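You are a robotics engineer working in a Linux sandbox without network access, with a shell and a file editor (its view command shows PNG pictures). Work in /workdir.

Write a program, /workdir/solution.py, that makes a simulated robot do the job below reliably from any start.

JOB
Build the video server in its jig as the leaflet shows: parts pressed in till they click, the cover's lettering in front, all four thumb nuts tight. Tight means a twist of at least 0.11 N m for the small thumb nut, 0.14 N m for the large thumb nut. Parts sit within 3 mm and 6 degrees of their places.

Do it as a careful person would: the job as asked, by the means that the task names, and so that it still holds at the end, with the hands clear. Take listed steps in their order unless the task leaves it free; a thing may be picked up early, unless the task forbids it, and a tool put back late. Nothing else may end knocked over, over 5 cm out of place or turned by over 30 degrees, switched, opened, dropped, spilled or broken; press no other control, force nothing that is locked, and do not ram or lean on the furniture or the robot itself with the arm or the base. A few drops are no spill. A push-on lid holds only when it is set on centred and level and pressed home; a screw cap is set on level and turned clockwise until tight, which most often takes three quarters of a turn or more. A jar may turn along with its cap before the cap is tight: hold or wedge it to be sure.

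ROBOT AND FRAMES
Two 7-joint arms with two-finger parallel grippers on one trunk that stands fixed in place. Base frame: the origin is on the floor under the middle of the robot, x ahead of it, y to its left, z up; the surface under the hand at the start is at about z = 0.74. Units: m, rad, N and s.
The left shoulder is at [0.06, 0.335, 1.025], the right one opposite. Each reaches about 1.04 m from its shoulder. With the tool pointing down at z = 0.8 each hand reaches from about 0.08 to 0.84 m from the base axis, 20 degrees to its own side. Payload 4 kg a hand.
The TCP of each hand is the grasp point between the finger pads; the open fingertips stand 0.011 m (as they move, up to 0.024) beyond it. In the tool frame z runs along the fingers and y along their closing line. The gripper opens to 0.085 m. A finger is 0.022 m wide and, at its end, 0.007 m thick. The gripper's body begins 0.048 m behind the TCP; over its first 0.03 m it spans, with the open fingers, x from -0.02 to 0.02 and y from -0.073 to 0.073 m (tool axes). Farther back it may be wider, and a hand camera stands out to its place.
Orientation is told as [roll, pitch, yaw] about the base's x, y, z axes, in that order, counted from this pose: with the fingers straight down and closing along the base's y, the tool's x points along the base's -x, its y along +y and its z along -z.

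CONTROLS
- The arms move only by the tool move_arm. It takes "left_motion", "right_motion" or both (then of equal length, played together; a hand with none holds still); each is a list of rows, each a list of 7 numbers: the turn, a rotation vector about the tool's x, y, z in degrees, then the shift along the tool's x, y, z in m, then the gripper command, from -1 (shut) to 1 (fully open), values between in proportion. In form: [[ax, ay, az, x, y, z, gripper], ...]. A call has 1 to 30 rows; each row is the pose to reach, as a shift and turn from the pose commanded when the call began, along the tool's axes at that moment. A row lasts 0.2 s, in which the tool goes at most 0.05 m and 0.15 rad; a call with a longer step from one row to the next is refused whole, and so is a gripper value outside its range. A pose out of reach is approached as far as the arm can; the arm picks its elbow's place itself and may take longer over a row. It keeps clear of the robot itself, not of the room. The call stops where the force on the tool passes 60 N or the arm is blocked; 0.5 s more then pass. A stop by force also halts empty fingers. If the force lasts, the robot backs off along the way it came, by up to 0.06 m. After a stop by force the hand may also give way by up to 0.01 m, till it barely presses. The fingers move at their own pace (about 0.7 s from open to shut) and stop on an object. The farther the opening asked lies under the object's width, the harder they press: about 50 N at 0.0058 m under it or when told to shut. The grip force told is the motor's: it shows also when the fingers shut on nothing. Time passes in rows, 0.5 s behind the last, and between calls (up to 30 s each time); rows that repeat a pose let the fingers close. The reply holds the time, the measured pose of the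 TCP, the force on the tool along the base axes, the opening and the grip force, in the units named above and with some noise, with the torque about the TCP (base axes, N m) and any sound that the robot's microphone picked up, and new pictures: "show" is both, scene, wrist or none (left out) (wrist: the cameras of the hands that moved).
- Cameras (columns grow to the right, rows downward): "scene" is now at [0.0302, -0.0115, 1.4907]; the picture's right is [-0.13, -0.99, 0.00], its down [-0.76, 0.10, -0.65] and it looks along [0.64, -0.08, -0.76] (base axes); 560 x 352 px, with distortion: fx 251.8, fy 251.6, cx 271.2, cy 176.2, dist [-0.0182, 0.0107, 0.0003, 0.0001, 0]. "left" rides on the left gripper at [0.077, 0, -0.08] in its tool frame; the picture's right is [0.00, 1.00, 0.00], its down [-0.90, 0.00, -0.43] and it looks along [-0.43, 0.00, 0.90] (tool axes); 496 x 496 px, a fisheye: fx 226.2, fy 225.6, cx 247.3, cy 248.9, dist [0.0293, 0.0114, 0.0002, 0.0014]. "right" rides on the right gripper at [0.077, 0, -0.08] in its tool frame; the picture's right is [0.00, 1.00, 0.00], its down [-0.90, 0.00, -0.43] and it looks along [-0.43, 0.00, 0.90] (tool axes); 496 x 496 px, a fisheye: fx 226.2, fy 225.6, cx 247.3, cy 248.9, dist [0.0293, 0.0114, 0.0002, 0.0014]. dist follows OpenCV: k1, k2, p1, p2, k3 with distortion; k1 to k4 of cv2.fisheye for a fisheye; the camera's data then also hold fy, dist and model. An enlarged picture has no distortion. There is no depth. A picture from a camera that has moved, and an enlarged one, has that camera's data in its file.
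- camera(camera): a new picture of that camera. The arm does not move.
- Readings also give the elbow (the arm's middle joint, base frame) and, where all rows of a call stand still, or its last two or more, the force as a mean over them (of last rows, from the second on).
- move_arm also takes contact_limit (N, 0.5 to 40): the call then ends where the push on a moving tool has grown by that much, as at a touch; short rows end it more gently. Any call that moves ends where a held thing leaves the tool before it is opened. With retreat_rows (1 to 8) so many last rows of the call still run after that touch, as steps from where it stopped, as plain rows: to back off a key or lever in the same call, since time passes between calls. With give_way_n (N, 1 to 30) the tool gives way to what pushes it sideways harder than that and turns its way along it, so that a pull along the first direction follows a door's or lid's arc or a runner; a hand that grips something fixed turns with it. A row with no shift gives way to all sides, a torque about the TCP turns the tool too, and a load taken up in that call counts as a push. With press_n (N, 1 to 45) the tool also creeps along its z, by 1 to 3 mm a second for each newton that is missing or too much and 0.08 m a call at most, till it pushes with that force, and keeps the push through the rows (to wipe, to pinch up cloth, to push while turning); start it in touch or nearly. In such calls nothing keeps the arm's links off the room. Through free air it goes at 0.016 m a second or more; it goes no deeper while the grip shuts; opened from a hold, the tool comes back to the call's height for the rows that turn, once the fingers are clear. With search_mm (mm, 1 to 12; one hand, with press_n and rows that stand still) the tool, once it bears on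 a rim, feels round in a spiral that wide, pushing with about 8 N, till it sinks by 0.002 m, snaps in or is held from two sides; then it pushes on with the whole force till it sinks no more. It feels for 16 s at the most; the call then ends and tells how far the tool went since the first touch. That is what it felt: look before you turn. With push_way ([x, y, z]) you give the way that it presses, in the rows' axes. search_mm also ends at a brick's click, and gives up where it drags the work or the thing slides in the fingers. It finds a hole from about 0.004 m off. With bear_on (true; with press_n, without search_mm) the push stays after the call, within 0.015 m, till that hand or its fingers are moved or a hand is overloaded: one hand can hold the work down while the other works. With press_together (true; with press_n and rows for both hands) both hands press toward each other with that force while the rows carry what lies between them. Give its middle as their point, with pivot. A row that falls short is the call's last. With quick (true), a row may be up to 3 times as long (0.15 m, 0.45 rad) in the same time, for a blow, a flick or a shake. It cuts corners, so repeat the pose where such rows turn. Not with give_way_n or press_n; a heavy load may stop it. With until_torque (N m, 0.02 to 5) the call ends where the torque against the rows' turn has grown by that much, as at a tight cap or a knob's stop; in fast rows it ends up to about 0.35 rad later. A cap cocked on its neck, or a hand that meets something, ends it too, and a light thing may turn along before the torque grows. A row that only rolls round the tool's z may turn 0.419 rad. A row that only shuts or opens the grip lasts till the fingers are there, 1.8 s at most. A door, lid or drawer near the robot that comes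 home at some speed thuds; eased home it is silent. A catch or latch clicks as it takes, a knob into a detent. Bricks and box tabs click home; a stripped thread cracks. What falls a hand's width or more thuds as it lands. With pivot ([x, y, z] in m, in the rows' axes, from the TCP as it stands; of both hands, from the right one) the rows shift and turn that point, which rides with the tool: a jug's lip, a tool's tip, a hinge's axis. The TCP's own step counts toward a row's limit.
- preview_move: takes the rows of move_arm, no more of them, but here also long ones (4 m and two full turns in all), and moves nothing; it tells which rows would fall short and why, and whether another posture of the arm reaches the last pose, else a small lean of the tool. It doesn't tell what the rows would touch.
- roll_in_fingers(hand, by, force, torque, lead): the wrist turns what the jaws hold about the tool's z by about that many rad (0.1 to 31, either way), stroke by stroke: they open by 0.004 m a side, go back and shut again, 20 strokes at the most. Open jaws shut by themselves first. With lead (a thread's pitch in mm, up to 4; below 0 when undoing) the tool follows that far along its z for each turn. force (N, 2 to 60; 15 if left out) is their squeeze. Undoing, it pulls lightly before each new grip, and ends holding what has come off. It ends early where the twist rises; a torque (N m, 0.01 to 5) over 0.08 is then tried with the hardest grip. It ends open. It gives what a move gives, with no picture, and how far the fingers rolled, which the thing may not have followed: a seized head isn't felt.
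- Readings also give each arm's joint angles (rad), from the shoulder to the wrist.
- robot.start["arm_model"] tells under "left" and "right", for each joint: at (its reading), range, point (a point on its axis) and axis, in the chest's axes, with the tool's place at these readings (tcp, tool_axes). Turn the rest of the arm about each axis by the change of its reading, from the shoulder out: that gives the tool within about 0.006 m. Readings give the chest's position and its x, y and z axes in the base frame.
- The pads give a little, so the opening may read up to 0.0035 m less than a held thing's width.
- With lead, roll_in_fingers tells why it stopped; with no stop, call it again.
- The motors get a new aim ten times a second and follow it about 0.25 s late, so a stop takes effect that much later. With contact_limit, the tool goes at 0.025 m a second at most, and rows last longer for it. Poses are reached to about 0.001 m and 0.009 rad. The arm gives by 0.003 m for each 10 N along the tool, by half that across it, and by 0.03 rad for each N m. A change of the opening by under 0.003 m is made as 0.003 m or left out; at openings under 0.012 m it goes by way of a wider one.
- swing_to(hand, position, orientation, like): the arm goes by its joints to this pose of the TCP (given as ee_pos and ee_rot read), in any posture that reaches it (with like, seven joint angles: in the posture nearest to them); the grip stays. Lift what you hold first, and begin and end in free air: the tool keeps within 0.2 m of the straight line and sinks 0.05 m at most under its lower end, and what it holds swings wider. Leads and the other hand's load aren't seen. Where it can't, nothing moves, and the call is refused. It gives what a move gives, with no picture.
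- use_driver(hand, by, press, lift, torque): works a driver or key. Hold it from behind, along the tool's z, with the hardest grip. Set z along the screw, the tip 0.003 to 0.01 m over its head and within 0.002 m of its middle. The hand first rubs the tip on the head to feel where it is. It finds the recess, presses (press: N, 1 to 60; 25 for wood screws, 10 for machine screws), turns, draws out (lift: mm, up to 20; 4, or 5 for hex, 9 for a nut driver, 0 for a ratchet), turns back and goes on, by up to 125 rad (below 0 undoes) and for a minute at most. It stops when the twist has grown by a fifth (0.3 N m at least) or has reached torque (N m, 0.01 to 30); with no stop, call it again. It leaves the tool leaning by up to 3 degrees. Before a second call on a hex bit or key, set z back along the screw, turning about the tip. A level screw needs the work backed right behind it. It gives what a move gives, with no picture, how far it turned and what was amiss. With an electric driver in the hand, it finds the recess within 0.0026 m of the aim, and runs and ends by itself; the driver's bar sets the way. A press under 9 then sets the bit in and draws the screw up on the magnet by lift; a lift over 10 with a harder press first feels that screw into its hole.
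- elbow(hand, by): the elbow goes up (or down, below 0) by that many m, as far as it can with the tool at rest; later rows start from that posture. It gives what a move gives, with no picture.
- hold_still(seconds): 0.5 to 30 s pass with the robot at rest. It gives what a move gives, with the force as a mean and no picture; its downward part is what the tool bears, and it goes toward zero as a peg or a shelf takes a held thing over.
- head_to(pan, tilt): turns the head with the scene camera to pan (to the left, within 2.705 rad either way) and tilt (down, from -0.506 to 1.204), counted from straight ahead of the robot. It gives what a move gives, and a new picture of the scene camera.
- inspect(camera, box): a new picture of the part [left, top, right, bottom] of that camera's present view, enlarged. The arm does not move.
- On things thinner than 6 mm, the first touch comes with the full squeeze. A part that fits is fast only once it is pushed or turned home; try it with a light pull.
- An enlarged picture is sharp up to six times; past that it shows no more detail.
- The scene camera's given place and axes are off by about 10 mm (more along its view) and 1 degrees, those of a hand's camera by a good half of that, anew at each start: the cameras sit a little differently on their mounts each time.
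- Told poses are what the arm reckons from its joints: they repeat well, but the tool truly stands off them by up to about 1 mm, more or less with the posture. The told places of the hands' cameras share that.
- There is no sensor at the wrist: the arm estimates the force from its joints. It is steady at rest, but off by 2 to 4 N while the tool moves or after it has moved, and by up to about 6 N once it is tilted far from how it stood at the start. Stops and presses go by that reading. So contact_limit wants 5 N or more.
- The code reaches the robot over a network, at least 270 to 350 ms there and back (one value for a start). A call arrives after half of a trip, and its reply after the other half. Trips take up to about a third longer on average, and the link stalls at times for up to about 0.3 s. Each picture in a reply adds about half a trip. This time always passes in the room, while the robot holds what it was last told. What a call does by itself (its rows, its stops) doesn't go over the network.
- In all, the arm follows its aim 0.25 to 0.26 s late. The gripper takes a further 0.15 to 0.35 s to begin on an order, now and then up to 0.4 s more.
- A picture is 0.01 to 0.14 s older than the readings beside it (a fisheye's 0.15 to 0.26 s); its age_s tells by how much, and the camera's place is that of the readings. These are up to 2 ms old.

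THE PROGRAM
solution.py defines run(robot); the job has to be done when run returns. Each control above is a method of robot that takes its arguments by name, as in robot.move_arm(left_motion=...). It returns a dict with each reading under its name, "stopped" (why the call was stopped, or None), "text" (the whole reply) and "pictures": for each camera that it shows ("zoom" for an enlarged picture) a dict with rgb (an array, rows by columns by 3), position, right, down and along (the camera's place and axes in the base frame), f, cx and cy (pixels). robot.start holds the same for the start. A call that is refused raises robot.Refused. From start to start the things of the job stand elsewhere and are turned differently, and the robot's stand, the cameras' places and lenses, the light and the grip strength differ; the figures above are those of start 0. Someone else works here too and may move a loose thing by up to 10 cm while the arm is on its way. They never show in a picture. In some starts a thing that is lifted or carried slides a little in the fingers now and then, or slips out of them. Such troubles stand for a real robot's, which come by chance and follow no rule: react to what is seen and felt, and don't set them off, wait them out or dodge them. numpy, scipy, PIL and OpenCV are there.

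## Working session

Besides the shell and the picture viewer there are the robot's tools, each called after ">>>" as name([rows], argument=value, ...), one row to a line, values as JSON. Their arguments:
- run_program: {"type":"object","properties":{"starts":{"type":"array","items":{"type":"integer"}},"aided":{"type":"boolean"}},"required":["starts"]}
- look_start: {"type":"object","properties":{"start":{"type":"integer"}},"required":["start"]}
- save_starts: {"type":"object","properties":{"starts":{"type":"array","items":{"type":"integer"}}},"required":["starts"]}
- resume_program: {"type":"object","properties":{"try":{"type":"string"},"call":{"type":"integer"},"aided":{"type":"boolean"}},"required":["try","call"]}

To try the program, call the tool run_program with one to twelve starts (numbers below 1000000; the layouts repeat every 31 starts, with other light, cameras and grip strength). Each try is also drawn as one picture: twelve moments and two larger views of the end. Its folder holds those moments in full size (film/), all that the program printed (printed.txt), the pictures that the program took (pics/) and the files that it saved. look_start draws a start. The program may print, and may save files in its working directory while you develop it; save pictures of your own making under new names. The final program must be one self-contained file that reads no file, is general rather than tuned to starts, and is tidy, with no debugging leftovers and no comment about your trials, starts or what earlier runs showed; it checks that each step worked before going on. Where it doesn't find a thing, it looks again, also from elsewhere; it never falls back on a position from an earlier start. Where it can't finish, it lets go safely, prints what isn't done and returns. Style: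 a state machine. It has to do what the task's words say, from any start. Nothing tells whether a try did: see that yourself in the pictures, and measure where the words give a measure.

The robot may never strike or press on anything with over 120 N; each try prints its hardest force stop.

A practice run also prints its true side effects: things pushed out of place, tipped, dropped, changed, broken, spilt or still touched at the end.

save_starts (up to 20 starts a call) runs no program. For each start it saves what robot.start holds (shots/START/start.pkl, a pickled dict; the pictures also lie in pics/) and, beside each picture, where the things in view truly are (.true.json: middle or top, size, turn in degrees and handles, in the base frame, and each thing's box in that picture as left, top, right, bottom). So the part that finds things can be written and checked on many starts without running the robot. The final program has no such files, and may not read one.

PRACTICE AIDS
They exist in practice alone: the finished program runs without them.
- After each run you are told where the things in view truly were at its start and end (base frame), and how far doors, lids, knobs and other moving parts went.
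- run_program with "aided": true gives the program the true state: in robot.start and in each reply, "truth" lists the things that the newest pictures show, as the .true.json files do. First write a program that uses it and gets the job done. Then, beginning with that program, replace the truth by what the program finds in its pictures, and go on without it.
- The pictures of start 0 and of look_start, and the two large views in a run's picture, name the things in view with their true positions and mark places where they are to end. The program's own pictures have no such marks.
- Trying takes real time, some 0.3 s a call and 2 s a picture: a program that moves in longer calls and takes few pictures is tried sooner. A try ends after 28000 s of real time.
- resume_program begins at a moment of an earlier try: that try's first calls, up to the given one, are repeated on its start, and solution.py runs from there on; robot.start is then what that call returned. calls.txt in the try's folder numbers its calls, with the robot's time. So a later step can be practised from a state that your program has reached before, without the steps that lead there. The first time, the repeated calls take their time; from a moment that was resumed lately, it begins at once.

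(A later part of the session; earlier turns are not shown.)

```bash
cd /workdir; ls; wc -l src/*.py dev/*.py; cat dev/build.py
```

```text
dev
pics
runs
shots
solution.py
src
start0
tab.py
v
    95 src/a_geom.py
   129 src/b_solid.py
    39 src/c_cam.py
   157 src/d_parts.py
   134 src/e_fit.py
   366 src/f_find.py
    63 src/k_kin.py
   175 src/l_plan.py
   215 src/m_hand.py
    63 src/n_setup.py
   540 src/p_job.py
    63 dev/base.py
    35 dev/bench.py
    12 dev/bench2.py
    11 dev/build.py
    32 dev/c1.py
    26 dev/d1.py
    21 dev/d2.py
    23 dev/d3.py
    14 dev/d4.py
    31 dev/drops.py
    35 dev/e1.py
    55 dev/e2.py
    35 dev/e3.py
    18 dev/e4.py
    22 dev/g1.py
    43 dev/g2.py
    28 dev/g3.py
    12 dev/g4.py
    11 dev/g5.py
   109 dev/hook.py
    91 dev/lib.py
    25 dev/mkbench.py
    19 dev/mont.py
   163 dev/p.py
    14 dev/replan.py
     7 dev/sub.py
    29 dev/survey.py
    22 dev/t.py
     9 dev/t2.py
    28 dev/t3.py
    26 dev/x.py
     1 dev/x1.py
  3046 total
"""build.py [--stop expr] [--resume run call state] [--extra file]"""
import sys,glob,pickle,base64,zlib
a=sys.argv[1:]; src=''.join(open(f).read() for f in sorted(glob.glob('/workdir/src/*.py')))
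tail='\nRESUME=None\nSTOP=None\nLIMIT=%s\n'%(a[a.index('--limit')+1] if '--limit' in a else 2500)
if '--stop' in a: tail+='STOP=lambda J,s: '+a[a.index('--stop')+1]+'\n'
if '--resume' in a:
    i=a.index('--resume'); D=pickle.load(open(f'/workdir/runs/{a[i+1]}/dev.pkl','rb')); call=int(a[i+2])
    key=[k for k in D['states'] if k[0]==call and k[1]==a[i+3]][0]
    tail+='RESUME=%r\n'%base64.b64encode(zlib.compress(pickle.dumps(dict(start=D['start'],call=call,state=key[1],snap=D['states'][key]))))
if '--extra' in a: tail+=open(a[a.index('--extra')+1]).read()
open('/workdir/solution.py','w').write(src+open('/workdir/dev/hook.py').read()+tail)
```

```bash
cd /workdir; cat src/p_job.py
```

```text
# ---------------------------------------------------------------- the job

THREAD, PITCH = 5 * MM, 0.8 * MM
HOVER = 20 * MM
PLAINEST_FIRST = (COVER, BOARD, CAGE, DISK, POWER, CARD, FAN, SINK, MEMORY, LARGE_NUT, SMALL_NUT)
SURVEY_SPOTS = ((10, 170), (160, 90), (160, 290), (0, 310))
OUTER_SPOTS = ((0, 0), (-170, 90), (-170, 290), (-30, 460), (140, 460))
EMPTY_HEIGHTS, CARRYING_HEIGHTS = (0.13, 0.17, 0.09, 0.06), (0.03, 0.05, 0.07, 0.1, 0.13, 0.17)
LIKELY, SURE = 0.52, 0.66
MOST_SETBACKS = 14


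class Part:
    """One part of the kit and its seat in the chassis.

    Coming down, it first meets the server at entry above the seat, and is surely in its guide below catch.
    It is fast once it has clicked or has been tightened, and seated once that has been checked by eye."""

    def __init__(self, kind, x, y, z, entry, catch, clicks=True, twist=None):
        self.kind, self.seat, self.entry, self.catch = kind, spot(x, y, z), entry * MM, catch * MM
        self.clicks, self.twist = clicks and not twist, twist
        self.pose = self.last_place = None
        self.fast = self.seated = self.worked = False
        self.setbacks = self.vain_presses = 0
        self.failures = []

    def solid(self):
        return self.kind.solid.at(self.pose)

    def centre(self):
        return apply(self.pose, self.kind.middle)


def leaflet():
    return ([Part(BOARD, 0, 35, 10, 12, 2.5, clicks=False)]
            + [Part(SMALL_NUT, x, y, 11.6, 10.4, 7.5, twist=0.11) for x, y in STUDS[::-1]]
            + [Part(POWER, 8, 76, 11.6, 4.9, 3.7), Part(CARD, -8, -8, 11.6, 6.6, 5.3),
               Part(MEMORY, -42, 21, 11.6, 6.5, 4.8), Part(SINK, -4, 35, 13.5, 4.5, 2.6),
               Part(FAN, -4, 35, 33.5, 5, 3.2), Part(CAGE, 0, -63, 3.6, 5.4, 3.2),
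               Part(DISK, 0, -78, 7.7, 26, 5), Part(DISK, 0, -48, 7.7, 26, 5),
               Part(COVER, 0, 0, 3.3, 95, 2.5, clicks=False)]
            + [Part(LARGE_NUT, x, y, 89, 9, 7, twist=0.14) for x, y in POSTS])


def patch(centre, radius):
    """Points that mark out a level round patch."""
    return centre + radius * np.array([[1, 0, 0], [-1, 0, 0], [0, 1, 0], [0, -1, 0], [0, 0, 0]])


class Job:
    """The state machine. Each state returns the next one, or raises Trouble, which leads to recover()."""

    def __init__(self, robot):
        self.robot = robot
        self.hands = [Hand(robot, 'right'), Hand(robot, 'left')]
        self.hand = self.hands[0]
        self.parts = leaflet()
        self.grasps = functools.lru_cache(None)(Grasps)
        self.kit = self.part = self.move = None
        self.false_starts = 0

    def run(self):
        state = self.set_up
        while state:
            try:
                state = state()
            except (Trouble, ValueError, self.robot.Refused) as trouble:
                state = self.after(trouble, state)

    def after(self, trouble, state):
        """Counts a setback, and tells in which state to go on."""
        print('Trouble:', trouble)
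        if state == self.finish:
            return None
        if self.part is None:
            self.false_starts += 1
            return self.set_up if self.false_starts < 4 else self.finish
        self.part.setbacks += 1
        return self.recover if self.part.setbacks <= MOST_SETBACKS else self.finish

    # what is known

    def server(self):
        return join([CHASSIS.solid] + [part.kind.solid.at(part.seat) for part in self.parts if part.seated])

    def surroundings(self, without=None):
        loose = [part.solid() for part in self.parts
                 if part.pose is not None and not part.seated and part is not without]
        return join([FIXTURES.at(self.kit)] + loose)

    def scene(self, without=None):
        return self.surroundings(without) + self.server().at(self.kit)

    def on_kit(self, x, y):
        return apply(self.kit, np.array([x, y, 0]) * MM)

    def in_seat(self, part):
        """Whether the part stands in its seat or in the guide to it."""
        seat = self.kit @ part.seat
        shift = part.centre() - apply(seat, part.kind.middle)
        angle = math.acos(min(1.0, part.pose[2, 2])) if part.twist else part.kind.apart(part.pose, seat)[1]
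        height = 2.8 * MM if part.fast else part.catch + MM
        return np.linalg.norm(shift[:2]) < 2.8 * MM and -3 * MM < shift[2] < height and angle < 0.1

    def holding(self):
        width = self.move.width
        return self.hand.load is not None and self.hand.opening > max(0.3 * width, width - 4.5 * MM)

    def first_move(self, source, stops, limit, failures=()):
        """The first Move of a way from the source to the seat on which the part is set down so often; or None."""
        part = self.part
        grasps, scene, thread = self.grasps(part.kind), self.scene(part), THREAD if part.twist else 0.0
        if not stops:
            seats = [Target(shifted(T, thread * UP), part.entry - thread + HOVER, coaxial=part.twist is not None)
                     for T in part.kind.alike(self.kit @ part.seat)]
            return plan_move(self.hands, grasps, source, seats, scene, limit, failures)
        for places in places_aside(part.kind, source, self.kit, scene)[:3 if source is part.pose else 2]:
            for _ in range(3):
                move = plan_move(self.hands, grasps, source, places, scene, limit, failures)
                if move is None:
                    break
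                if self.first_move(move.target.pose, stops - 1, limit):
                    return move
                places = [place for place in places if part.kind.apart(place.pose, move.target.pose)[1] > 0.7]
        return None

    # getting about and looking

    def travel(self, hand, goal):
        """Brings this hand to the goal, the other one out of the way first."""
        if hand is not self.hand:
            self.go(self.hand.rest)
            self.hand = hand
        self.go(goal)

    def go(self, goal):
        """Moves the hand to the goal. If its wrist is bent backward, or a joint runs out, it unwinds on the way."""
        hand = self.hand
        scene, heights = (self.scene(self.part), CARRYING_HEIGHTS) if hand.load else (self.scene(), EMPTY_HEIGHTS)
        for unwind in (hand.reading('joint angles')[5] < 0 and not hand.load, True):
            if unwind:
                hand.unwind()
            path = hand.route(goal, scene, self.kit[2, 3] + np.array(heights))
            if path is None:
                raise Trouble('there is no clear way for the hand')
            if hand.follow(path):
                return
            if hand.reply['stopped']:
                break
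        raise Trouble(f'the hand did not get through: {hand.reply["stopped"] or "out of reach"}')

    def views_of(self, centre, radius, distance, slant, count=1):
        """Pictures of a patch by the nearer hand, each from another side."""
        hand = min(self.hands, key=lambda hand: np.linalg.norm(centre - hand.kinematics.shoulder))
        points, views = patch(centre, radius), []
        for _ in range(count):
            vantage = hand.vantage(points, distance, slant, self.scene(self.part), views)
            if vantage is not None:
                self.travel(hand, vantage)
                views.append(hand.look(points, 0.0))
        return views

    def recognise(self, part, views, least_merit, thorough=True):
        """Whether these views show the part. Its pose is then the one found, and else unknown."""
        twins = [other.pose for other in self.parts
                 if other.kind is part.kind and other is not part and other.pose is not None]
        expected = [self.kit @ part.seat] * thorough if part.pose is None else [part.pose]
        finds = Finder(views, part.kind, self.scene(part), twins).find(expected, thorough)
        note('recognise', part, finds)
        part.pose = finds[0][2] if finds and finds[0][0] > least_merit else None
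        return part.pose is not None

    def look_closely(self, part):
        """Whether two close views bear out where the part is thought to be."""
        radius = part.kind.radius
        views = self.views_of(part.centre(), 1.1 * radius + 0.025, max(0.18, 0.12 + 1.7 * radius), 0.45, 2)
        if self.recognise(part, views, SURE):
            part.last_place = part.centre()
        return part.pose is not None

    def feel_floor(self, kit):
        """The level of the chassis as the fingertips feel it. After a touch they stand a little over its floor."""
        hand, floor = self.hand, 2 * CHASSIS.solid.half[0, 2] + 0.5 * MM
        hand.asked = 0.0
        touch = kit @ pose([0, -0.055, floor + tip_depth(0)], tool_rotation(-math.pi / 2))
        self.go(shifted(touch, 8 * MM * UP))
        hand.move(shifted(touch, -8 * MM * UP), step=MM, contact_limit=6)
        touched, level = hand.reply['stopped'], hand.pose[2, 3] - tip_depth(0) - floor
        note('touch', level, hand.force)
        hand.move(shifted(touch, 20 * MM * UP))
        hand.asked = FULL_OPENING
        return level if touched else None

    def measure_in_hand(self, view):
        """Finds where the part sits in the fingers, farther afield if it seems to have slid."""
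        part, move, scene = self.part, self.move, self.scene(self.part)
        tips = view.tool @ pose([0, 0, tip_depth(move.width) - 5 * MM])
        expected = view.tool @ move.in_hand
        share, T = fit([view], part.kind.solid, expected, scene, 3 * MM, HELD, tips)
        if share < 0.85 * move.share:
            slides = [shifted(expected, slide * MM * way) for way in (UP, tips[:3, 0]) for slide in (-8, -4, 4)]
            slides += [tips @ spin(angle, ON_Y) @ inverse(tips) @ expected for angle in (-0.25, -0.1, 0, 0.1, 0.25)]
            slid = max((fit([view], part.kind.solid, U, scene, 4 * MM, SLID, tips) for U in slides), key=lambda f: f[0])
            note('slid', share, slid[0], offset(slid[1], expected) * 1000)
            if slid[0] > share + 0.1:
                share, T = slid
        note('in hand', part, share, T, expected)
        move.in_hand = inverse(view.tool) @ T
        self.hand.load = part.kind.solid.at(move.in_hand)

    def measure_server(self, view, pivot, *held):
        """Finds the server afresh, since the kit can slide on the table. Returns how it has moved."""
        server, others = self.server(), join([self.surroundings(self.part), *held])
        share, kit = fit([view], server, self.kit, others, 3 * MM, IN_JIG, pivot)
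        snapped = snap([Evidence(view, others + view.hand)], server, self.kit, 14 * MM, 0.04)[1]
        if gap(snapped @ inverse(self.kit) @ pivot, kit @ inverse(self.kit) @ pivot)[0] > 2.5 * MM:
            slid = fit([view], server, snapped, others, 3 * MM, IN_JIG, pivot)
            note('server slid', share, slid[0], offset(slid[1], kit) * 1000)
            if slid[0] > share + 0.07:
                share, kit = slid
        note('server', share, kit)
        moved = kit @ inverse(self.kit) if share > 0.35 else np.eye(4)
        self.kit = moved @ self.kit
        return moved

    def straddle(self, start):
        """Brings the open fingers to both sides of a nut, from above unless they are there already."""
        hand = self.hand
        if hand.opening < hand.asked - 3 * MM or hand.pose[2, 3] > start[2, 3] + 4 * MM:
            hand.set_opening(hand.asked)
            hand.rise(max(0.0, (start - hand.pose)[2, 3] + 12 * MM))
            hand.settle(shifted(start, 12 * MM * UP))
            if not hand.move(shifted(start, MM * UP), step=3 * MM, contact_limit=8):
                raise Trouble(f'the fingers met something beside the {self.part.kind.name}')
        hand.settle(start)

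    def release(self, play, rise):
        hand = self.hand
        hand.set_opening(min(FULL_OPENING, self.move.width + 2 * play))
        hand.load = self.move = None
        hand.rise(rise, 0.015)

    def let_go(self):
        """Gives up the move, setting down first whatever the hand holds."""
        hand = self.hand
        if self.move is not None and self.move.hand is hand:
            if self.holding():
                hand.move(shifted(hand.pose, -0.3 * UP), step=5 * MM, contact_limit=6)
            self.release(4 * MM, 30 * MM)
        self.move = None

    # states

    def set_up(self):
        for hand in self.hands:
            hand.move(hand.rest)
            hand.posture = hand.reading('joint angles')
        reply = self.robot.head_to(pan=-0.12 + 0.2 * math.sin(2 * self.false_starts), tilt=0.87)
        self.kit = find_kit(reply['pictures']['scene'])
        note('kit', self.kit)
        if self.kit is None:
            raise Trouble('the kit is not in view')
        return self.tune_cameras

    def tune_cameras(self):
        for hand in self.hands:
            views, hand.bias = [], np.zeros(3)
            for goal in tuning_poses(hand, self.kit):
                self.travel(hand, goal)
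                views.append(hand.look(apply(self.kit, patch(np.zeros(3), 0.125) * [0.7, 1, 1]), 0.02))
            hand.cast = np.median([colour_cast(view, paints_seen(view, self.scene() + view.hand), 'mat')
                                   for view in views], 0)
            for view in views:
                view.cast = hand.cast
            _, kit, share = tune(views, hand.told_mount, self.kit)
            note('tuned', hand.name, kit, share)
            if share < 0.5:
                raise Trouble('the chassis is not where it seemed to be')
            hand.mount, kit, share = tune(views, hand.told_mount, kit, self.feel_floor(kit))
            note('tuned', hand.name, kit, share)
            if hand is self.hands[0]:
                self.kit = kit
            hand.bias = (self.kit - kit)[:3, 3]
            hand.aim = hand.pose
        return self.survey

    def survey(self):
        """Finds all loose parts."""
        sides = self.hand.kinematics.side * np.array([1, -1])
        views = [view for side in sides for x, y in SURVEY_SPOTS
                 for view in self.views_of(self.on_kit(x, side * y), 0.13, 0.31, 0.3)]
        for kind in PLAINEST_FIRST:
            for part in self.parts:
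                if part.kind is kind and not part.seated and part is not self.part:
                    if self.recognise(part, views, LIKELY, thorough=False):
                        part.last_place = part.centre()
        return self.choose

    def choose(self):
        self.part = next((part for part in self.parts if not part.seated), None)
        return self.locate if self.part else self.finish

    def locate(self):
        """Measures the part from close by."""
        part = self.part
        if part.setbacks > MOST_SETBACKS:
            return self.finish
        if part.pose is None:
            return self.search
        if not self.look_closely(part):
            raise Trouble(f'the {part.kind.name} is not where it was')
        return self.judge

    def search(self):
        """Looks for the part round its last place, then farther and farther off."""
        part = self.part
        last = self.kit[:3, 3] if part.last_place is None else part.last_place
        places = [self.on_kit(x, y) for x, y in {(x, side * y) for x, y in SURVEY_SPOTS + OUTER_SPOTS for side in (1, -1)}]
        for place in [last] + sorted(places, key=lambda place: np.linalg.norm(place - last)):
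            views = self.views_of(place, 0.12 + 0.5 * part.kind.radius, 0.3, 0.35, 2)
            if self.recognise(part, views, LIKELY) and self.look_closely(part):
                return self.judge
        part.setbacks += 2
        raise Trouble(f'the {part.kind.name} is nowhere to be seen')

    def judge(self):
        """A part that stands in its seat only has to be made fast, unless it will not go down from there."""
        part = self.part
        if self.in_seat(part) and part.vain_presses < 2:
            return self.secure
        part.fast, part.vain_presses = False, 0
        return self.plan

    def plan(self):
        """Chooses a grasp that takes the part to its seat, or to the first of as few places on the way as may be."""
        part = self.part
        moves = (self.first_move(part.pose, stops, limit, part.failures)
                 for limit in (7.5, 12)[part.setbacks > 7:] for stops in range(4))
        self.move = next(filter(None, moves), None)
        note('plan', part, self.move)
        if self.move is None:
            raise Trouble(f'there is no way to hold the {part.kind.name}')
        return self.grip

    def grip(self):
        part, move, hand = self.part, self.move, self.move.hand
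        scene, at = self.scene(part), part.pose @ move.tool
        openings = [min(FULL_OPENING, move.width + 2 * play * MM) for play in (10, 7, 4)]
        hand.asked = next((o for o in openings if gripper(o).at(at).clearance(scene) > 4 * MM), openings[-1])
        corners = part.solid().corners()
        rise = corners[:, 2].max() - gripper(hand.asked).at(at).corners()[:, 2].min() + 12 * MM
        self.travel(hand, hand.kinematics.within_reach(shifted(at, rise * UP)))
        if hidden_share(apply(hand.pose, hand.mount[:3, 3]), corners, scene) < 0.6:
            view = hand.look(corners, 0.2)
            move.share, T = fit([view], part.kind.solid, part.pose, scene, 3 * MM, LYING)
            note('pregrasp', part, move.share, T, view)
            if move.share < 0.27 or part.kind.apart(T, part.pose)[0] > 4 * MM:
                raise Trouble(f'the {part.kind.name} has moved')
            part.pose, at = T, T @ move.tool
        graze = 0.8 * MM * (gripper(move.width).at(at).clearance(scene) < MM)
        path = hand.path([shifted(at, rise * UP), shifted(at, -graze * UP)], 4 * MM)
        hand.follow([hand.kinematics.within_reach(T) for T in path], contact_limit=8)
        if gap(hand.pose, at)[0] > 3 * MM:
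            raise Trouble(f'the fingers met something on their way to the {part.kind.name}')
        hand.set_opening(0.0)
        note('gripped', part, hand.opening, move.width, hand.reading('grasp_force'))
        move.in_hand = shifted(move.in_hand, (at - hand.pose)[:3, 3] @ at[:3, :3] * [1, 0, 1])
        hand.load = part.kind.solid.at(move.in_hand)
        if not self.holding() or hand.opening > move.width + 2.5 * MM:
            hand.load = None
            raise Trouble(f'the fingers missed the {part.kind.name}')
        pull = min(40, 18 + 8 * len(part.failures))
        if not hand.move(hand.kinematics.within_reach(shifted(at, 12 * MM * UP)), step=4 * MM, contact_limit=pull):
            if self.holding():
                hand.move(at)
                hand.load = None
            raise Trouble(f'the {part.kind.name} did not come up')
        return self.align

    def align(self):
        """Carries the part over its target, and measures both in one picture."""
        part, move, hand, target = self.part, self.move, self.hand, self.move.target
        self.go(hand.kinematics.within_reach(shifted(target.pose @ inverse(move.in_hand), target.rise * UP)))
        solids = hand.load.at(hand.pose) + part.kind.solid.at(target.pose)
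        view = hand.look(np.r_[solids.corners(), patch(target.pose[:3, 3], 0.04)], 0.05)
        self.measure_in_hand(view)
        if target.aside:
            return self.set_aside
        target.pose = self.measure_server(view, target.pose, hand.load.at(view.tool)) @ target.pose
        return self.insert

    def lower(self, free):
        """Lowers the part toward its target till it touches, slowly from this height on. Returns the tool's goal."""
        hand, target = self.hand, self.move.target
        home = target.pose @ inverse(self.move.in_hand)
        hand.settle(shifted(home, max(free + 8 * MM, (hand.pose - home)[2, 3] - 12 * MM) * UP))
        hand.move(shifted(home, -6 * MM * UP), step=2.5 * MM, contact_limit=7)
        note('down', self.part, offset(hand.pose, home))
        if not self.holding():
            raise Trouble(f'the {self.part.kind.name} left the fingers')
        return home

    def set_aside(self):
        part, target = self.part, self.move.target
        home = self.lower(0.0)
        part.pose = shifted(target.pose, (self.hand.pose - home)[:3, 3] * [1, 1, 0])
        part.setbacks += 1
        self.release(6 * MM, 45 * MM)
        return self.locate

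    def insert(self):
        """Lowers the part into its guide, feeling round if it meets the rim, and presses it as the grip allows."""
        part, hand, target = self.part, self.hand, self.move.target
        home = self.lower(target.rise - HOVER)
        level = home[2, 3] - (THREAD if part.twist else 0.0)
        first = height = hand.pose[2, 3] - level
        guided = height < part.catch
        if not guided:
            hand.push(12, 3, search_mm=2.5 + 1.5 * min(1, self.move.setbacks + part.setbacks))
            note('searched', part, offset(hand.pose, home))
            height = hand.pose[2, 3] - level
            guided = height < part.catch + (MM if hand.reply['stopped'] or first - height > MM else 0.0)
            hand.ease_off()
        hold = min(45, hand.reading('grasp_force'))
        if part.clicks and height < part.catch + 2 * MM:
            part.fast = hand.click_in([force for force in (14, 24, 34) if force < hold - 4] + [hold])
        elif not part.twist:
            part.fast = height < part.catch
        if not (guided or part.fast):
            raise Trouble(f'the {part.kind.name} does not go into its place')
        part.pose, part.worked = target.pose, False
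        self.release(2.5 * MM, 25 * MM)
        return self.check

    def check(self):
        """A look at the part in its seat. If that leaves a doubt, it is measured afresh."""
        part = self.part
        view = self.hand.look(np.r_[part.solid().corners(), patch(part.centre(), 0.04)], 0.05)
        share, T = fit([view], part.kind.solid, part.pose, self.scene(part), 3 * MM, GUIDED)
        note('check', part, share, T, view)
        part.pose = T
        if share < 0.45 or not self.in_seat(part):
            raise Trouble(f'the {part.kind.name} does not seem to be in its place')
        return self.secure

    def secure(self):
        part = self.part
        if part.fast:
            part.seated, part.pose = True, self.kit @ part.seat
            return self.choose
        return self.screw if part.twist else self.press

    def press(self):
        """Pushes the part home with the shut fingertips."""
        part, hand = self.part, self.hand
        touch = thumb_pose(hand, part, self.scene(part))
        if touch is None:
            raise Trouble(f'there is no room to press the {part.kind.name}')
        hand.asked = 0.0
        self.go(shifted(touch, 14 * MM * UP))
        hand.settle(shifted(touch, 6 * MM * UP))
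        hand.move(shifted(touch, -8 * MM * UP), step=2 * MM, contact_limit=6)
        note('down', part, offset(hand.pose, touch))
        clicked = hand.click_in((15, 27, 37, 45, 45) if part.clicks else (20,))
        height = (hand.pose - touch + part.pose - self.kit @ part.seat)[2, 3]
        hand.rise(35 * MM, 0.015)
        part.fast = clicked or height < 1.5 * MM and (part.worked or not part.clicks)
        part.pose, part.worked = shifted(part.pose, (self.kit @ part.seat - part.pose)[2, 3] * UP), True
        if not part.fast:
            part.vain_presses += 1
            raise Trouble(f'the {part.kind.name} did not click')
        return self.check

    def screw(self):
        """Runs the nut down with a light grip, then tightens it till the twist stops the fingers twice running."""
        part, hand = self.part, self.hand
        width, whole = 2 * part.kind.grips[0][1].half[0, 1], 2 * math.pi * THREAD / PITCH
        part.pose = pose(np.r_[part.pose[:2, 3], (self.kit @ part.seat)[2, 3]])
        start, angle = free_turn(hand, part.pose, part.kind, self.scene(part))
        note('stroke', start, angle)
        if angle < 0.8:
            raise Trouble(f'there is no room to turn the {part.kind.name}')
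        hand.asked = width + 6 * MM
        self.go(shifted(start, 16 * MM * UP))
        self.straddle(start)
        if not part.worked:
            part.worked, count = True, math.ceil((whole - 3) / angle)
            for _ in range(count):
                hand.stroke(start, (whole - 3) / count, width - 2.5 * MM, width + 6 * MM)
                note('turned', offset(hand.pose, start)[:3] * 1000, hand.force)
                if hand.reply['stopped']:
                    break
        stops = misses = 0
        for _ in range(math.ceil(whole / min(angle, 2.5))):
            hand.asked = width + 6 * MM
            self.straddle(shifted(start, -0.4 * MM * misses * UP))
            hand.call(self.robot.roll_in_fingers, hand=hand.name, by=min(angle, 2.5), lead=PITCH / MM,
                      torque=2 * part.twist)
            note('rolled', part, offset(hand.pose, start))
            stops, misses = (stops + 1) * ('twist' in str(hand.reply['stopped'])), misses + (hand.opening < width)
            part.fast = stops > 1 and hand.reply['fingers rolled'] < 0.9
            if part.fast or misses > 2 or stops > 3:
                break
        hand.rise(25 * MM, 0.015)
        if not part.fast:
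            raise Trouble(f'the {part.kind.name} did not get tight')
        return self.check

    def recover(self):
        """A part still held is tried again, then put back; one that is lost is looked for under the hand."""
        part, move, hand = self.part, self.move, self.hand
        if move is not None and self.holding():
            move.setbacks += 1
            hand.rise(15 * MM)
            if move.setbacks == 2:
                part.failures.append((hand, part.pose @ move.tool))
                move.target = Target(part.pose, 25 * MM, aside=True)
            if move.setbacks < 4:
                return self.align
        elif move is not None and hand.load is None:
            part.failures.append((move.hand, part.pose @ move.tool))
        if hand.load is not None:
            part.pose, part.last_place = None, np.r_[hand.pose[:2, 3], self.kit[2, 3]]
        self.let_go()
        for view in self.views_of(self.kit[:3, 3], 0.125, 0.28, 0.3):
            self.measure_server(view, self.kit)
        return self.survey if part.setbacks % 4 == 0 else self.locate

    def finish(self):
        undone = [part.kind.name for part in self.parts if not part.seated]
        print('Not done: ' + ', '.join(undone) if undone else 'The server is built.')
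        self.let_go()
        if self.kit is not None:
            self.go(self.hand.rest)


def run(robot):
    Job(robot).run()
```

```bash
cd /workdir; cat src/a_geom.py src/b_solid.py src/c_cam.py src/d_parts.py
```

```text
"""Builds the video server in its jig, in the order of the leaflet.

Every part is a small solid model. The hand cameras find a part by its colours and
measure it by fitting the model's edges to enlarged pictures. Grasps are chosen from
a few per part by reach and clearance. A state machine takes each part through
find, grip, carry, seat and check, and goes back a state wherever a check fails.
"""
import functools
import math

import cv2
import numpy as np
from scipy.optimize import least_squares
from scipy.spatial.transform import Rotation

MM = 0.001
UP = np.array([0.0, 0.0, 1.0])
TOOL_DOWN = np.diag([-1.0, 1.0, -1.0])


# ---------------------------------------------------------------- poses

def unit(v):
    v = np.asarray(v, float)
    return v / (np.linalg.norm(v, axis=-1, keepdims=True) + 1e-20)


def turn(vector):
    return Rotation.from_rotvec(vector).as_matrix()


def turn_of(matrix):
    return Rotation.from_matrix(matrix[:3, :3]).as_rotvec()


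def pose(position=(0, 0, 0), rotation=None):
    T = np.eye(4)
    T[:3, 3] = position
    if rotation is not None:
        T[:3, :3] = rotation
    return T


def spin(angle, axis=UP):
    return pose(rotation=turn(np.asarray(axis, float) * angle))


def inverse(T):
    return np.linalg.inv(T)


def apply(T, points):
    return np.asarray(points, float) @ T[:3, :3].T + T[:3, 3]


def shifted(T, shift):
    """The pose moved along the base's axes."""
    return pose(T[:3, 3] + shift, T[:3, :3])


def nudged(T, step):
    """The pose shifted by step[:3] and turned about its own origin by step[3:], in base axes."""
    return pose(T[:3, 3] + step[:3], turn(step[3:]) @ T[:3, :3])


def offset(T, reference):
    """The step that nudged() needs to bring reference to T."""
    return np.r_[T[:3, 3] - reference[:3, 3], turn_of(T[:3, :3] @ reference[:3, :3].T)]


def gap(A, B):
    """Distance and angle between two poses."""
    step = offset(A, B)
    return np.linalg.norm(step[:3]), np.linalg.norm(step[3:])


def wrap(angle):
    return (angle + math.pi) % (2 * math.pi) - math.pi


def swing_between(a, b):
    """Rotation vector of the shortest turn from direction a to direction b."""
    axis = np.cross(a, b)
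    return unit(axis + [1e-9, 0, 0]) * math.atan2(np.linalg.norm(axis), np.dot(a, b))


def tool_rotation(yaw, lean=(0, 0, 0)):
    return turn(lean) @ turn(UP * yaw) @ TOOL_DOWN


def yaw_and_lean(T):
    lean = swing_between(-UP, T[:3, 2])
    flat = turn(-lean) @ T[:3, :3] @ TOOL_DOWN
    return math.atan2(flat[1, 0], flat[0, 0]), lean


# ---------------------------------------------------------------- solids

class Solid:
    """Boxes and upright cylinders, each with its own axes and a paint."""

    FIELDS = ('centre', 'half', 'axes', 'round', 'paint')

    def __init__(self, centre, half, axes, round, paint):
        self.centre, self.half, self.axes, self.round, self.paint = centre, half, axes, round, paint

    def __add__(self, other):
        return join([self, other])

    def __getitem__(self, chosen):
        return Solid(*(getattr(self, field)[chosen] for field in self.FIELDS))

    def __len__(self):
        return len(self.centre)

    def at(self, T):
        return Solid(apply(T, self.centre), self.half, T[:3, :3] @ self.axes, self.round, self.paint)

    def corners(self):
        signs = np.array([[x, y, z] for x in (-1, 1) for y in (-1, 1) for z in (-1, 1)])
        return (self.centre[:, None] + (signs * self.half[:, None]) @ self.axes.transpose(0, 2, 1)).reshape(-1, 3)

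    def extent(self, normals):
        """How far each piece reaches from its centre along each of its own row of normals."""
        reach = np.abs(normals @ self.axes) * self.half[:, None]
        flat = np.where(self.round[:, None], np.hypot(reach[..., 0], reach[..., 1]), reach[..., 0] + reach[..., 1])
        return flat + reach[..., 2]

    def clearance(self, other, enough=0.03):
        """The least distance to the other solid, by separating axes; below 0 where they overlap."""
        mine, theirs = (np.einsum('mij,mj->mi', np.abs(s.axes), s.half) for s in (self, other))
        close = np.abs(self.centre[:, None] - other.centre) < mine[:, None] + theirs + enough
        first, second = np.nonzero(close.all(2))
        if not len(first):
            return enough
        a, b = self[first], other[second]
        apart = (b.centre - a.centre)[:, None]
        axes_a, axes_b = a.axes.transpose(0, 2, 1), b.axes.transpose(0, 2, 1)
        crossed = np.cross(axes_a[:, :, None], axes_b[:, None]).reshape(-1, 9, 3)
        normals = unit(np.concatenate([axes_a, axes_b, crossed, apart, apart * [1, 1, 0]], 1) + 1e-7)
        spaces = np.abs((normals * apart).sum(2)) - a.extent(normals) - b.extent(normals)
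        return min(enough, spaces.max(1).min())

    def cast(self, origin, rays):
        """For each ray the distance to the first piece, that piece (-1 for none) and its normal."""
        depth, piece, normal = np.full(len(rays), np.inf), np.full(len(rays), -1), np.zeros((len(rays), 3))
        toward = self.centre - origin
        miss = np.square(toward).sum(1) - np.square(rays @ toward.T)
        ray, hit = np.nonzero(miss < np.square(self.half).sum(1))
        start = np.einsum('mi,mij->mj', -toward, self.axes)[hit]
        way = np.einsum('ni,nij->nj', rays[ray], self.axes[hit]) + 1e-12
        half, is_round = self.half[hit], self.round[hit]
        enter, leave = (-np.sign(way) * half - start) / way, (np.sign(way) * half - start) / way
        a, b = np.square(way[:, :2]).sum(1), (way[:, :2] * start[:, :2]).sum(1)
        room = b ** 2 - a * (np.square(start[:, :2]).sum(1) - half[:, 0] ** 2)
        root = np.sqrt(np.maximum(room, 0))
        enter[is_round, :2] = ((-b - root) / a)[is_round, None]
        leave[is_round, :2] = ((-b + root) / a)[is_round, None]
        first = enter.max(1)
        met = np.nonzero((first < leave.min(1)) & (first > 0))[0]
        met = met[np.argsort(-first[met])]
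        face = enter[met].argmax(1)
        local = -np.sign(way[met]) * np.eye(3)[face]
        curved = is_round[met] & (face < 2)
        local[curved] = unit((start[met] + first[met, None] * way[met]) * [1, 1, 0])[curved]
        depth[ray[met]], piece[ray[met]] = first[met], hit[met]
        normal[ray[met]] = np.einsum('nij,nj->ni', self.axes[hit[met]], local)
        return depth, piece, normal

    def edges(self, eye, spacing):
        """Points along the edges and outlines, with their directions and their pieces."""
        points, ways, owners = [], [], []
        for index, (centre, half, axes) in enumerate(zip(self.centre, self.half, self.axes)):
            local, lines = (eye - centre) @ axes, []
            facing = np.abs(local) > half
            if self.round[index]:
                angles = np.linspace(0, 2 * math.pi, max(12, int(6.3 * half[0] / spacing)), endpoint=False)
                ring = np.stack([np.cos(angles), np.sin(angles), 0 * angles], 1)
                for end in (1, -1) if half[2] > 0.2 * MM else (np.sign(local[2]),):
                    lines.append((ring * half + end * half * UP, np.cross(UP, ring)))
                away = max(math.hypot(local[0], local[1]), half[0])
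                for angle in math.atan2(local[1], local[0]) + np.array([-1, 1]) * math.acos(half[0] / away):
                    lines.append(_line(half * [math.cos(angle), math.sin(angle), 0], 2, half[2], spacing))
            else:
                for along, (a, b) in enumerate(((1, 2), (0, 2), (0, 1))):
                    for side_a, side_b in ((1, 1), (1, -1), (-1, 1), (-1, -1)):
                        faces = [k for k, side in ((a, side_a), (b, side_b)) if facing[k] and local[k] * side > 0]
                        if any(half[a + b - k] > 0.2 * MM for k in faces):
                            middle = np.zeros(3)
                            middle[[a, b]] = side_a * half[a], side_b * half[b]
                            lines.append(_line(middle, along, half[along], spacing))
            for where, way in lines:
                points.append(centre + where @ axes.T)
                ways.append(way @ axes.T)
                owners.append(np.full(len(where), index))
        return np.concatenate(points), np.concatenate(ways), np.concatenate(owners)


def _line(middle, along, half, spacing):
    count = int(2 * half / spacing + 0.4)
    way = np.tile(np.eye(3)[along], (count, 1))
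    return middle + way * ((np.arange(count) + 0.5) / max(count, 1) * 2 - 1)[:, None] * half, way


def join(solids):
    solids = list(solids)
    return Solid(*(np.concatenate([getattr(s, field) for s in solids]) for field in Solid.FIELDS))


def box(paint, x, y, size_x, size_y, bottom, top, is_round=False):
    """All measures of the models are in mm."""
    return Solid(np.array([[x, y, (bottom + top) / 2]]) * MM, np.array([[size_x, size_y, top - bottom]]) * MM / 2,
                 np.eye(3)[None], np.array([is_round]), np.array([paint], dtype='U8'))


def rod(paint, x, y, diameter, bottom, top):
    return box(paint, x, y, diameter, diameter, bottom, top, True)


def frame(paint, x, y, size_x, size_y, wall, bottom, top):
    """Four walls round an opening of this size."""
    return join([box(paint, x + s * (size_x + wall) / 2, y, wall, size_y + 2 * wall, bottom, top) for s in (-1, 1)]
                + [box(paint, x, y + s * (size_y + wall) / 2, size_x, wall, bottom, top) for s in (-1, 1)])


# ---------------------------------------------------------------- pictures

def camera_pose(data):
    axes = np.array([data['right'], data['down'], data['along']], float).T
    return pose(data['position'], Rotation.from_matrix(axes).as_matrix())


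class View:
    """An enlarged picture, which is a pinhole view, with the hand as it stood."""

    def __init__(self, data, told, tool=None, hand=None, cast=1.0):
        self.rgb = np.asarray(data['rgb'])
        self.f, self.centre = data['f'], np.array([data['cx'], data['cy']], float)
        self.pose, self.told, self.tool, self.hand, self.cast = told, told, tool, hand, cast
        self.size = np.array(self.rgb.shape[1::-1])
        self._smoothed = {}

    def smooth(self, width):
        width = round(width * 2 + 0.4) / 2
        if width not in self._smoothed:
            self._smoothed[width] = cv2.GaussianBlur(self.rgb.astype(np.float32), (0, 0), width)
        return self._smoothed[width]

    def project(self, points):
        local = (np.asarray(points) - self.pose[:3, 3]) @ self.pose[:3, :3]
        return self.centre + self.f * local[..., :2] / np.maximum(local[..., 2:], 1e-3)

    def rays(self, pixels):
        flat = (np.asarray(pixels, float) - self.centre) / self.f
        return unit(np.concatenate([flat, np.ones_like(flat[..., :1])], -1) @ self.pose[:3, :3].T)

    def on_level(self, pixels, z):
        rays = self.rays(pixels)
        return self.pose[:3, 3] + rays * (z - self.pose[2, 3]) / np.minimum(rays[..., 2:], -0.02)

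    def holds(self, pixels, border=2):
        return np.all((pixels >= border) & (pixels <= self.size - 1 - border), axis=-1)



# ---------------------------------------------------------------- the kit and the gripper

def spot(x, y, z):
    return pose(np.array([x, y, z]) * MM)


def both(make):
    return make(1) + make(-1)


class Kind:
    """A kind of part, modelled as it stands in the server, with the origin under its middle.

    turns: in how many ways round it fits. grips: boxes with the axis along which the jaws may close on them.
    rests: the part's own directions that may point up when it lies loose.
    """

    def __init__(self, name, solid, turns=1, grips=(), rests=((0, 0, 1),)):
        self.name, self.solid, self.turns, self.grips = name, solid, turns, grips
        self.rests = np.array(rests, float)
        corners = solid.corners()
        self.middle = (corners.min(0) + corners.max(0)) / 2
        self.size = np.ptp(corners, axis=0)
        self.radius = np.linalg.norm(self.size) / 2

    def alike(self, T):
        """The poses that count the same as T."""
        return [T @ spin(2 * math.pi * k / self.turns) for k in range(self.turns)]

    def habit(self, T):
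        """How much likelier than others this way to lie is: the first of the rests is the usual one."""
        return 0.12 * (abs(T[2, :3] @ self.rests[0]) if self.rests[0, 2] == 0 else max(T[2, 2], 0)) ** 4

    def apart(self, A, B):
        """Distance and angle between two poses of the part."""
        return min((gap(T @ pose(self.middle), B @ pose(self.middle)) for T in self.alike(A)), key=lambda g: g[1])


def grip(axis, *measures):
    return axis, box('plain', *measures)


ON_X, ON_Y, UPRIGHT, UPSIDE_DOWN = (1, 0, 0), (0, 1, 0), (0, 0, 1), (0, 0, -1)
STUDS = ((-32, 70), (32, -6))
POSTS = ((0, 100), (0, -100))
STANDOFFS = ((-42, 25), (-38, -10), (-8, -8), (-4, 35), (8, 76), (38, 80)) + STUDS
CHIPS = ((-44, 48, 6, 8), (-18, 48, 6, 6), (-32, 0, 4, 14), (-8, -31, 14, 6), (26, -24, 8, 8), (26, -6, 6, 10),
         (26, 12, 6, 12), (44, -52, 6, 6))
CORNERS = ((16, 16), (16, -16), (-16, 16), (-16, -16))

CHASSIS = Kind('chassis', join(
    [box('plain', 0, 0, 120, 220, 0, 3.3), frame('steel', 0, 0, 108.6, 208.4, 2.4, 3, 9),
     frame('cream', 0, 0, 123, 223, 4.35, 0, 2.8), box('plain', 0, -35, 60, 2, 3, 9), box('plain', 0, -91, 60, 2, 3, 9)]
    + [rod('brass', x, y, 9.5, 3, 10) for x, y in STANDOFFS] + [rod('steel', x, y, 5, 10, 21) for x, y in STUDS]
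    + [rod('steel', x, y, 7.25, 3, 86.2) + rod('steel', x, y, 5, 86.2, 96.6) for x, y in POSTS]))

BOARD = Kind('main board', join(
    [box('green', 0, 0, 100, 114, 0, 1.6), frame('black', -42, -14, 3.4, 68.7, 2.5, 1.6, 8.1),
     frame('cream', -8, -43, 36.7, 6.6, 2.5, 1.6, 8.2), frame('white', 8, 41, 29, 17, 2.5, 1.6, 6.5),
     frame('black', -4, 0, 41, 41, 2.5, 1.6, 8), box('steel', -4, 0, 27.7, 27.7, 1.6, 3.5),
     box('steel', 42, 18, 15.6, 63.7, 1.6, 15.7)]
    + [rod('brass', x, y - 35, 10, 1.6, 1.65) + rod('hole', x, y - 35, 5.5, 1.6, 1.7) for x, y in STUDS]
    + [box('black', *chip, 1.6, 2.4) for chip in CHIPS]),
    grips=[grip(axis, 42, 18, 16, 64, 1.6, 15.6) for axis in (0, 1)]
    + [grip(axis, -4, 0, 46, 46, 1.6, 8) for axis in (0, 1)])


def thumb_nut(name, paint, width, height):
    solid = join([rod(paint, 0, 0, width + 0.85, 2.5, height - 0.6), rod(paint, 0, 0, width - 0.55, height - 0.6, height),
                  rod(paint, 0, 0, 10, 0, 2.5), rod('hole', 0, 0, 5, -0.05, height + 0.05)])
    return Kind(name, solid, turns=12, grips=[grip(1, 0, 0, 6, width, 2.5, height), grip(2, 0, 0, 8, 8, 0, height)],
                rests=[UPRIGHT, UPSIDE_DOWN, ON_X])


SMALL_NUT, LARGE_NUT = thumb_nut('small thumb nut', 'brass', 15, 11), thumb_nut('large thumb nut', 'steel', 18.6, 12)

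POWER = Kind('power block', join([box('yellow', 0, 0, 32, 20, 6, 26), box('black', 0, 0, 28, 16, 0, 6),
                                  both(lambda s: box('black', 9 * s, 0, 1.2, 20.1, 6, 26.05))]),
             turns=2, grips=[grip(axis, 0, 0, 32, 20, 6, 26) for axis in (0, 1)],
             rests=[ON_Y, UPRIGHT, ON_X, UPSIDE_DOWN])

CARD = Kind('network card', join([box('blue', 0, 0, 44, 1.7, 8, 40), box('black', 0, 0, 36, 5.8, 0, 8),
                                  box('black', 0, 0, 33.8, 10, 20.1, 36.9)]
                                 + [box('black', x, 0, 6, 3.8, 11, 16) for x in (-12, 0, 12)]),
            turns=2, grips=[grip(1, 0, 0, 34, 10, 20, 37), grip(0, 0, 0, 44, 1.7, 8, 40)], rests=[ON_Y, UPRIGHT])

MEMORY = Kind('memory module', join([box('green', 0, 0, 1.2, 68, 0, 30)]
                                    + [box('black', 0, y, 3.1, 12, 9, 26.5) for y in (-24, -8, 8, 24)]),
              turns=2, grips=[grip(0, 0, 0, 3, 60, 9, 27), grip(1, 0, 0, 1.2, 68, 0, 30)], rests=[UPRIGHT, ON_X])

SINK = Kind('heat sink', join([box('steel', 0, 0, 40, 40, 0, 20)]
                              + [box('hole', 0, y, 40.1, 1.6, 3.4, 20.05) for y in np.linspace(-17.6, 17.6, 12)]
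                              + [rod('steel', x, y, 3.4, 20, 25) for x, y in CORNERS]),
            turns=2, grips=[grip(axis, 0, 0, 40, 40, 0, 20) for axis in (0, 1)], rests=[UPRIGHT, ON_X, ON_Y, UPSIDE_DOWN])

FAN = Kind('cooling fan', join([box('black', 0, 0, 40, 40, 0, 10), rod('hole', 0, 0, 35, 10, 10.05),
                                rod('cream', 0, 0, 12, 10, 10.1)]
                               + [rod('hole', x, y, 4.5, -0.05, 10.05) for x, y in CORNERS]),
           turns=4, grips=[grip(1, 0, 0, 40, 40, 0, 10)], rests=[UPRIGHT, UPSIDE_DOWN, ON_X])

CAGE = Kind('disk cage', join([box('teal', 0, 0, 107, 51.7, 0, 4), box('teal', 0, 0, 107, 14.2, 4, 30),
                               both(lambda s: box('teal', 0, 24.35 * s, 107, 3, 4, 30)),
                               both(lambda s: box('teal', 51.9 * s, 0, 3.2, 51.7, 4, 30))]),
            turns=2, grips=[grip(axis, 0, 0, 107, 52, 0, 30) for axis in (1, 2)],
            rests=[UPRIGHT, ON_Y, ON_X, UPSIDE_DOWN])

DISK = Kind('small disk', join([box('steel', 0, 0, 100, 15, 0, 70), box('black', 0, 0, 60, 15.1, 66, 70.1),
                                box('label', 0, 0, 76, 15.1, 49, 60.5), box('white', 0, 0, 76, 15.1, 14, 49)]),
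            turns=2, grips=[grip(1, 0, 0, 100, 15, 0, 70), grip(2, 0, 0, 100, 15, 0, 70)],
            rests=[UPRIGHT, ON_Y, ON_X])

COVER = Kind('server cover', join(
    [box('black', 0, 0, 120, 220, 0, 86), box('black', 0, 0, 14.5, 82, 103, 112.5),
     both(lambda s: box('black', 0, 33 * s, 10, 8, 86, 103) + rod('hole', 0, 100 * s, 6.6, 86, 86.05))]
    + [box('hole', x, y, 26, 2.2, 86, 86.05) for x in (-31, 31) for y in range(11, 66, 6)]),
    grips=[grip(0, 0, 0, 14, 80, 103, 113)])

MAT = box('mat', 75, 0, 310, 740, -8, 0)
TABLE = box('table', 75, 0, 1200, 2000, -50, -8)
LEAFLET = box('print', 0, 0, 10, 520, 0, 335).at(spot(245, 0, -10) @ spin(0.62, ON_Y))
HOLDERS = join([frame('cream', 55, 180, 5, 71, 2.4, 0, 9), frame('cream', 43.5, 260, 37.3, 6.6, 3, 0, 7)]
               + [frame('cream', 155, y, 103.4, 18.6, 2.4, 0, 7) for y in (-260, -320)]
               + [box('cream', 150, y, 80, 6, 0, 10) for y in (5, 55)])
FIXTURES = join([TABLE, MAT, LEAFLET, HOLDERS])


def link(start, end, thickness, width):
    """A bar of the gripper's linkage, between two points (y, z) of the tool's frame."""
    (y0, z0), (y1, z1) = start, end
    length = math.hypot(y1 - y0, z1 - z0)
    bar = box('hand', 0, 0, width, thickness, -0.4 * thickness, length + 0.4 * thickness)
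    return bar.at(spot(0, y0, z0) @ spin(math.atan2(y0 - y1, z1 - z0), ON_X))


def tip_depth(opening):
    """How far the fingertips stand beyond the TCP."""
    return 11 * MM + 0.93 * (math.sqrt(57.15 ** 2 - (opening / MM / 2 - 4.7) ** 2) - 42.86) * MM


GRIPPER_BODY = join([box('hand', 0, 0, 40, 50, -62, -48), box('hand', 0, 0, 42, 84, -90, -62),
                     rod('hand', 0, 0, 78, -125, -88), box('hand', -43, 0, 26, 40, -125, -78),
                     box('hand', 85, 0, 40, 44, -125, -88), box('hand', 62, 0, 50, 92, -180, -122),
                     rod('hand', 0, 0, 96, -340, -125)])


@functools.lru_cache(maxsize=256)
def gripper(opening):
    """The hand in the tool's frame."""
    side, tip = opening / MM / 2, tip_depth(opening) / MM
    pivot, joint = (side + 8.5, tip - 43), (side + 25.5, tip - 49.5)
    crank = np.interp(side, [0, 22, 42.5], [57, 63, 63.5]), np.interp(side, [0, 22, 42.5], [-63, -74, -86])
    finger = join([box('hand', 0, side + 3.5, 22, 7, tip - 37.5, tip),
                   box('hand', 0, side + 10, 14, 7, tip - 45, tip - 6.5), link(pivot, joint, 13, 27),
                   link((13.2, -77), pivot, 12.5, 37), link(joint, crank, 13, 27), link((31, -83), crank, 14, 12)])
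    return join([finger, finger.at(spin(math.pi)), GRIPPER_BODY])
```

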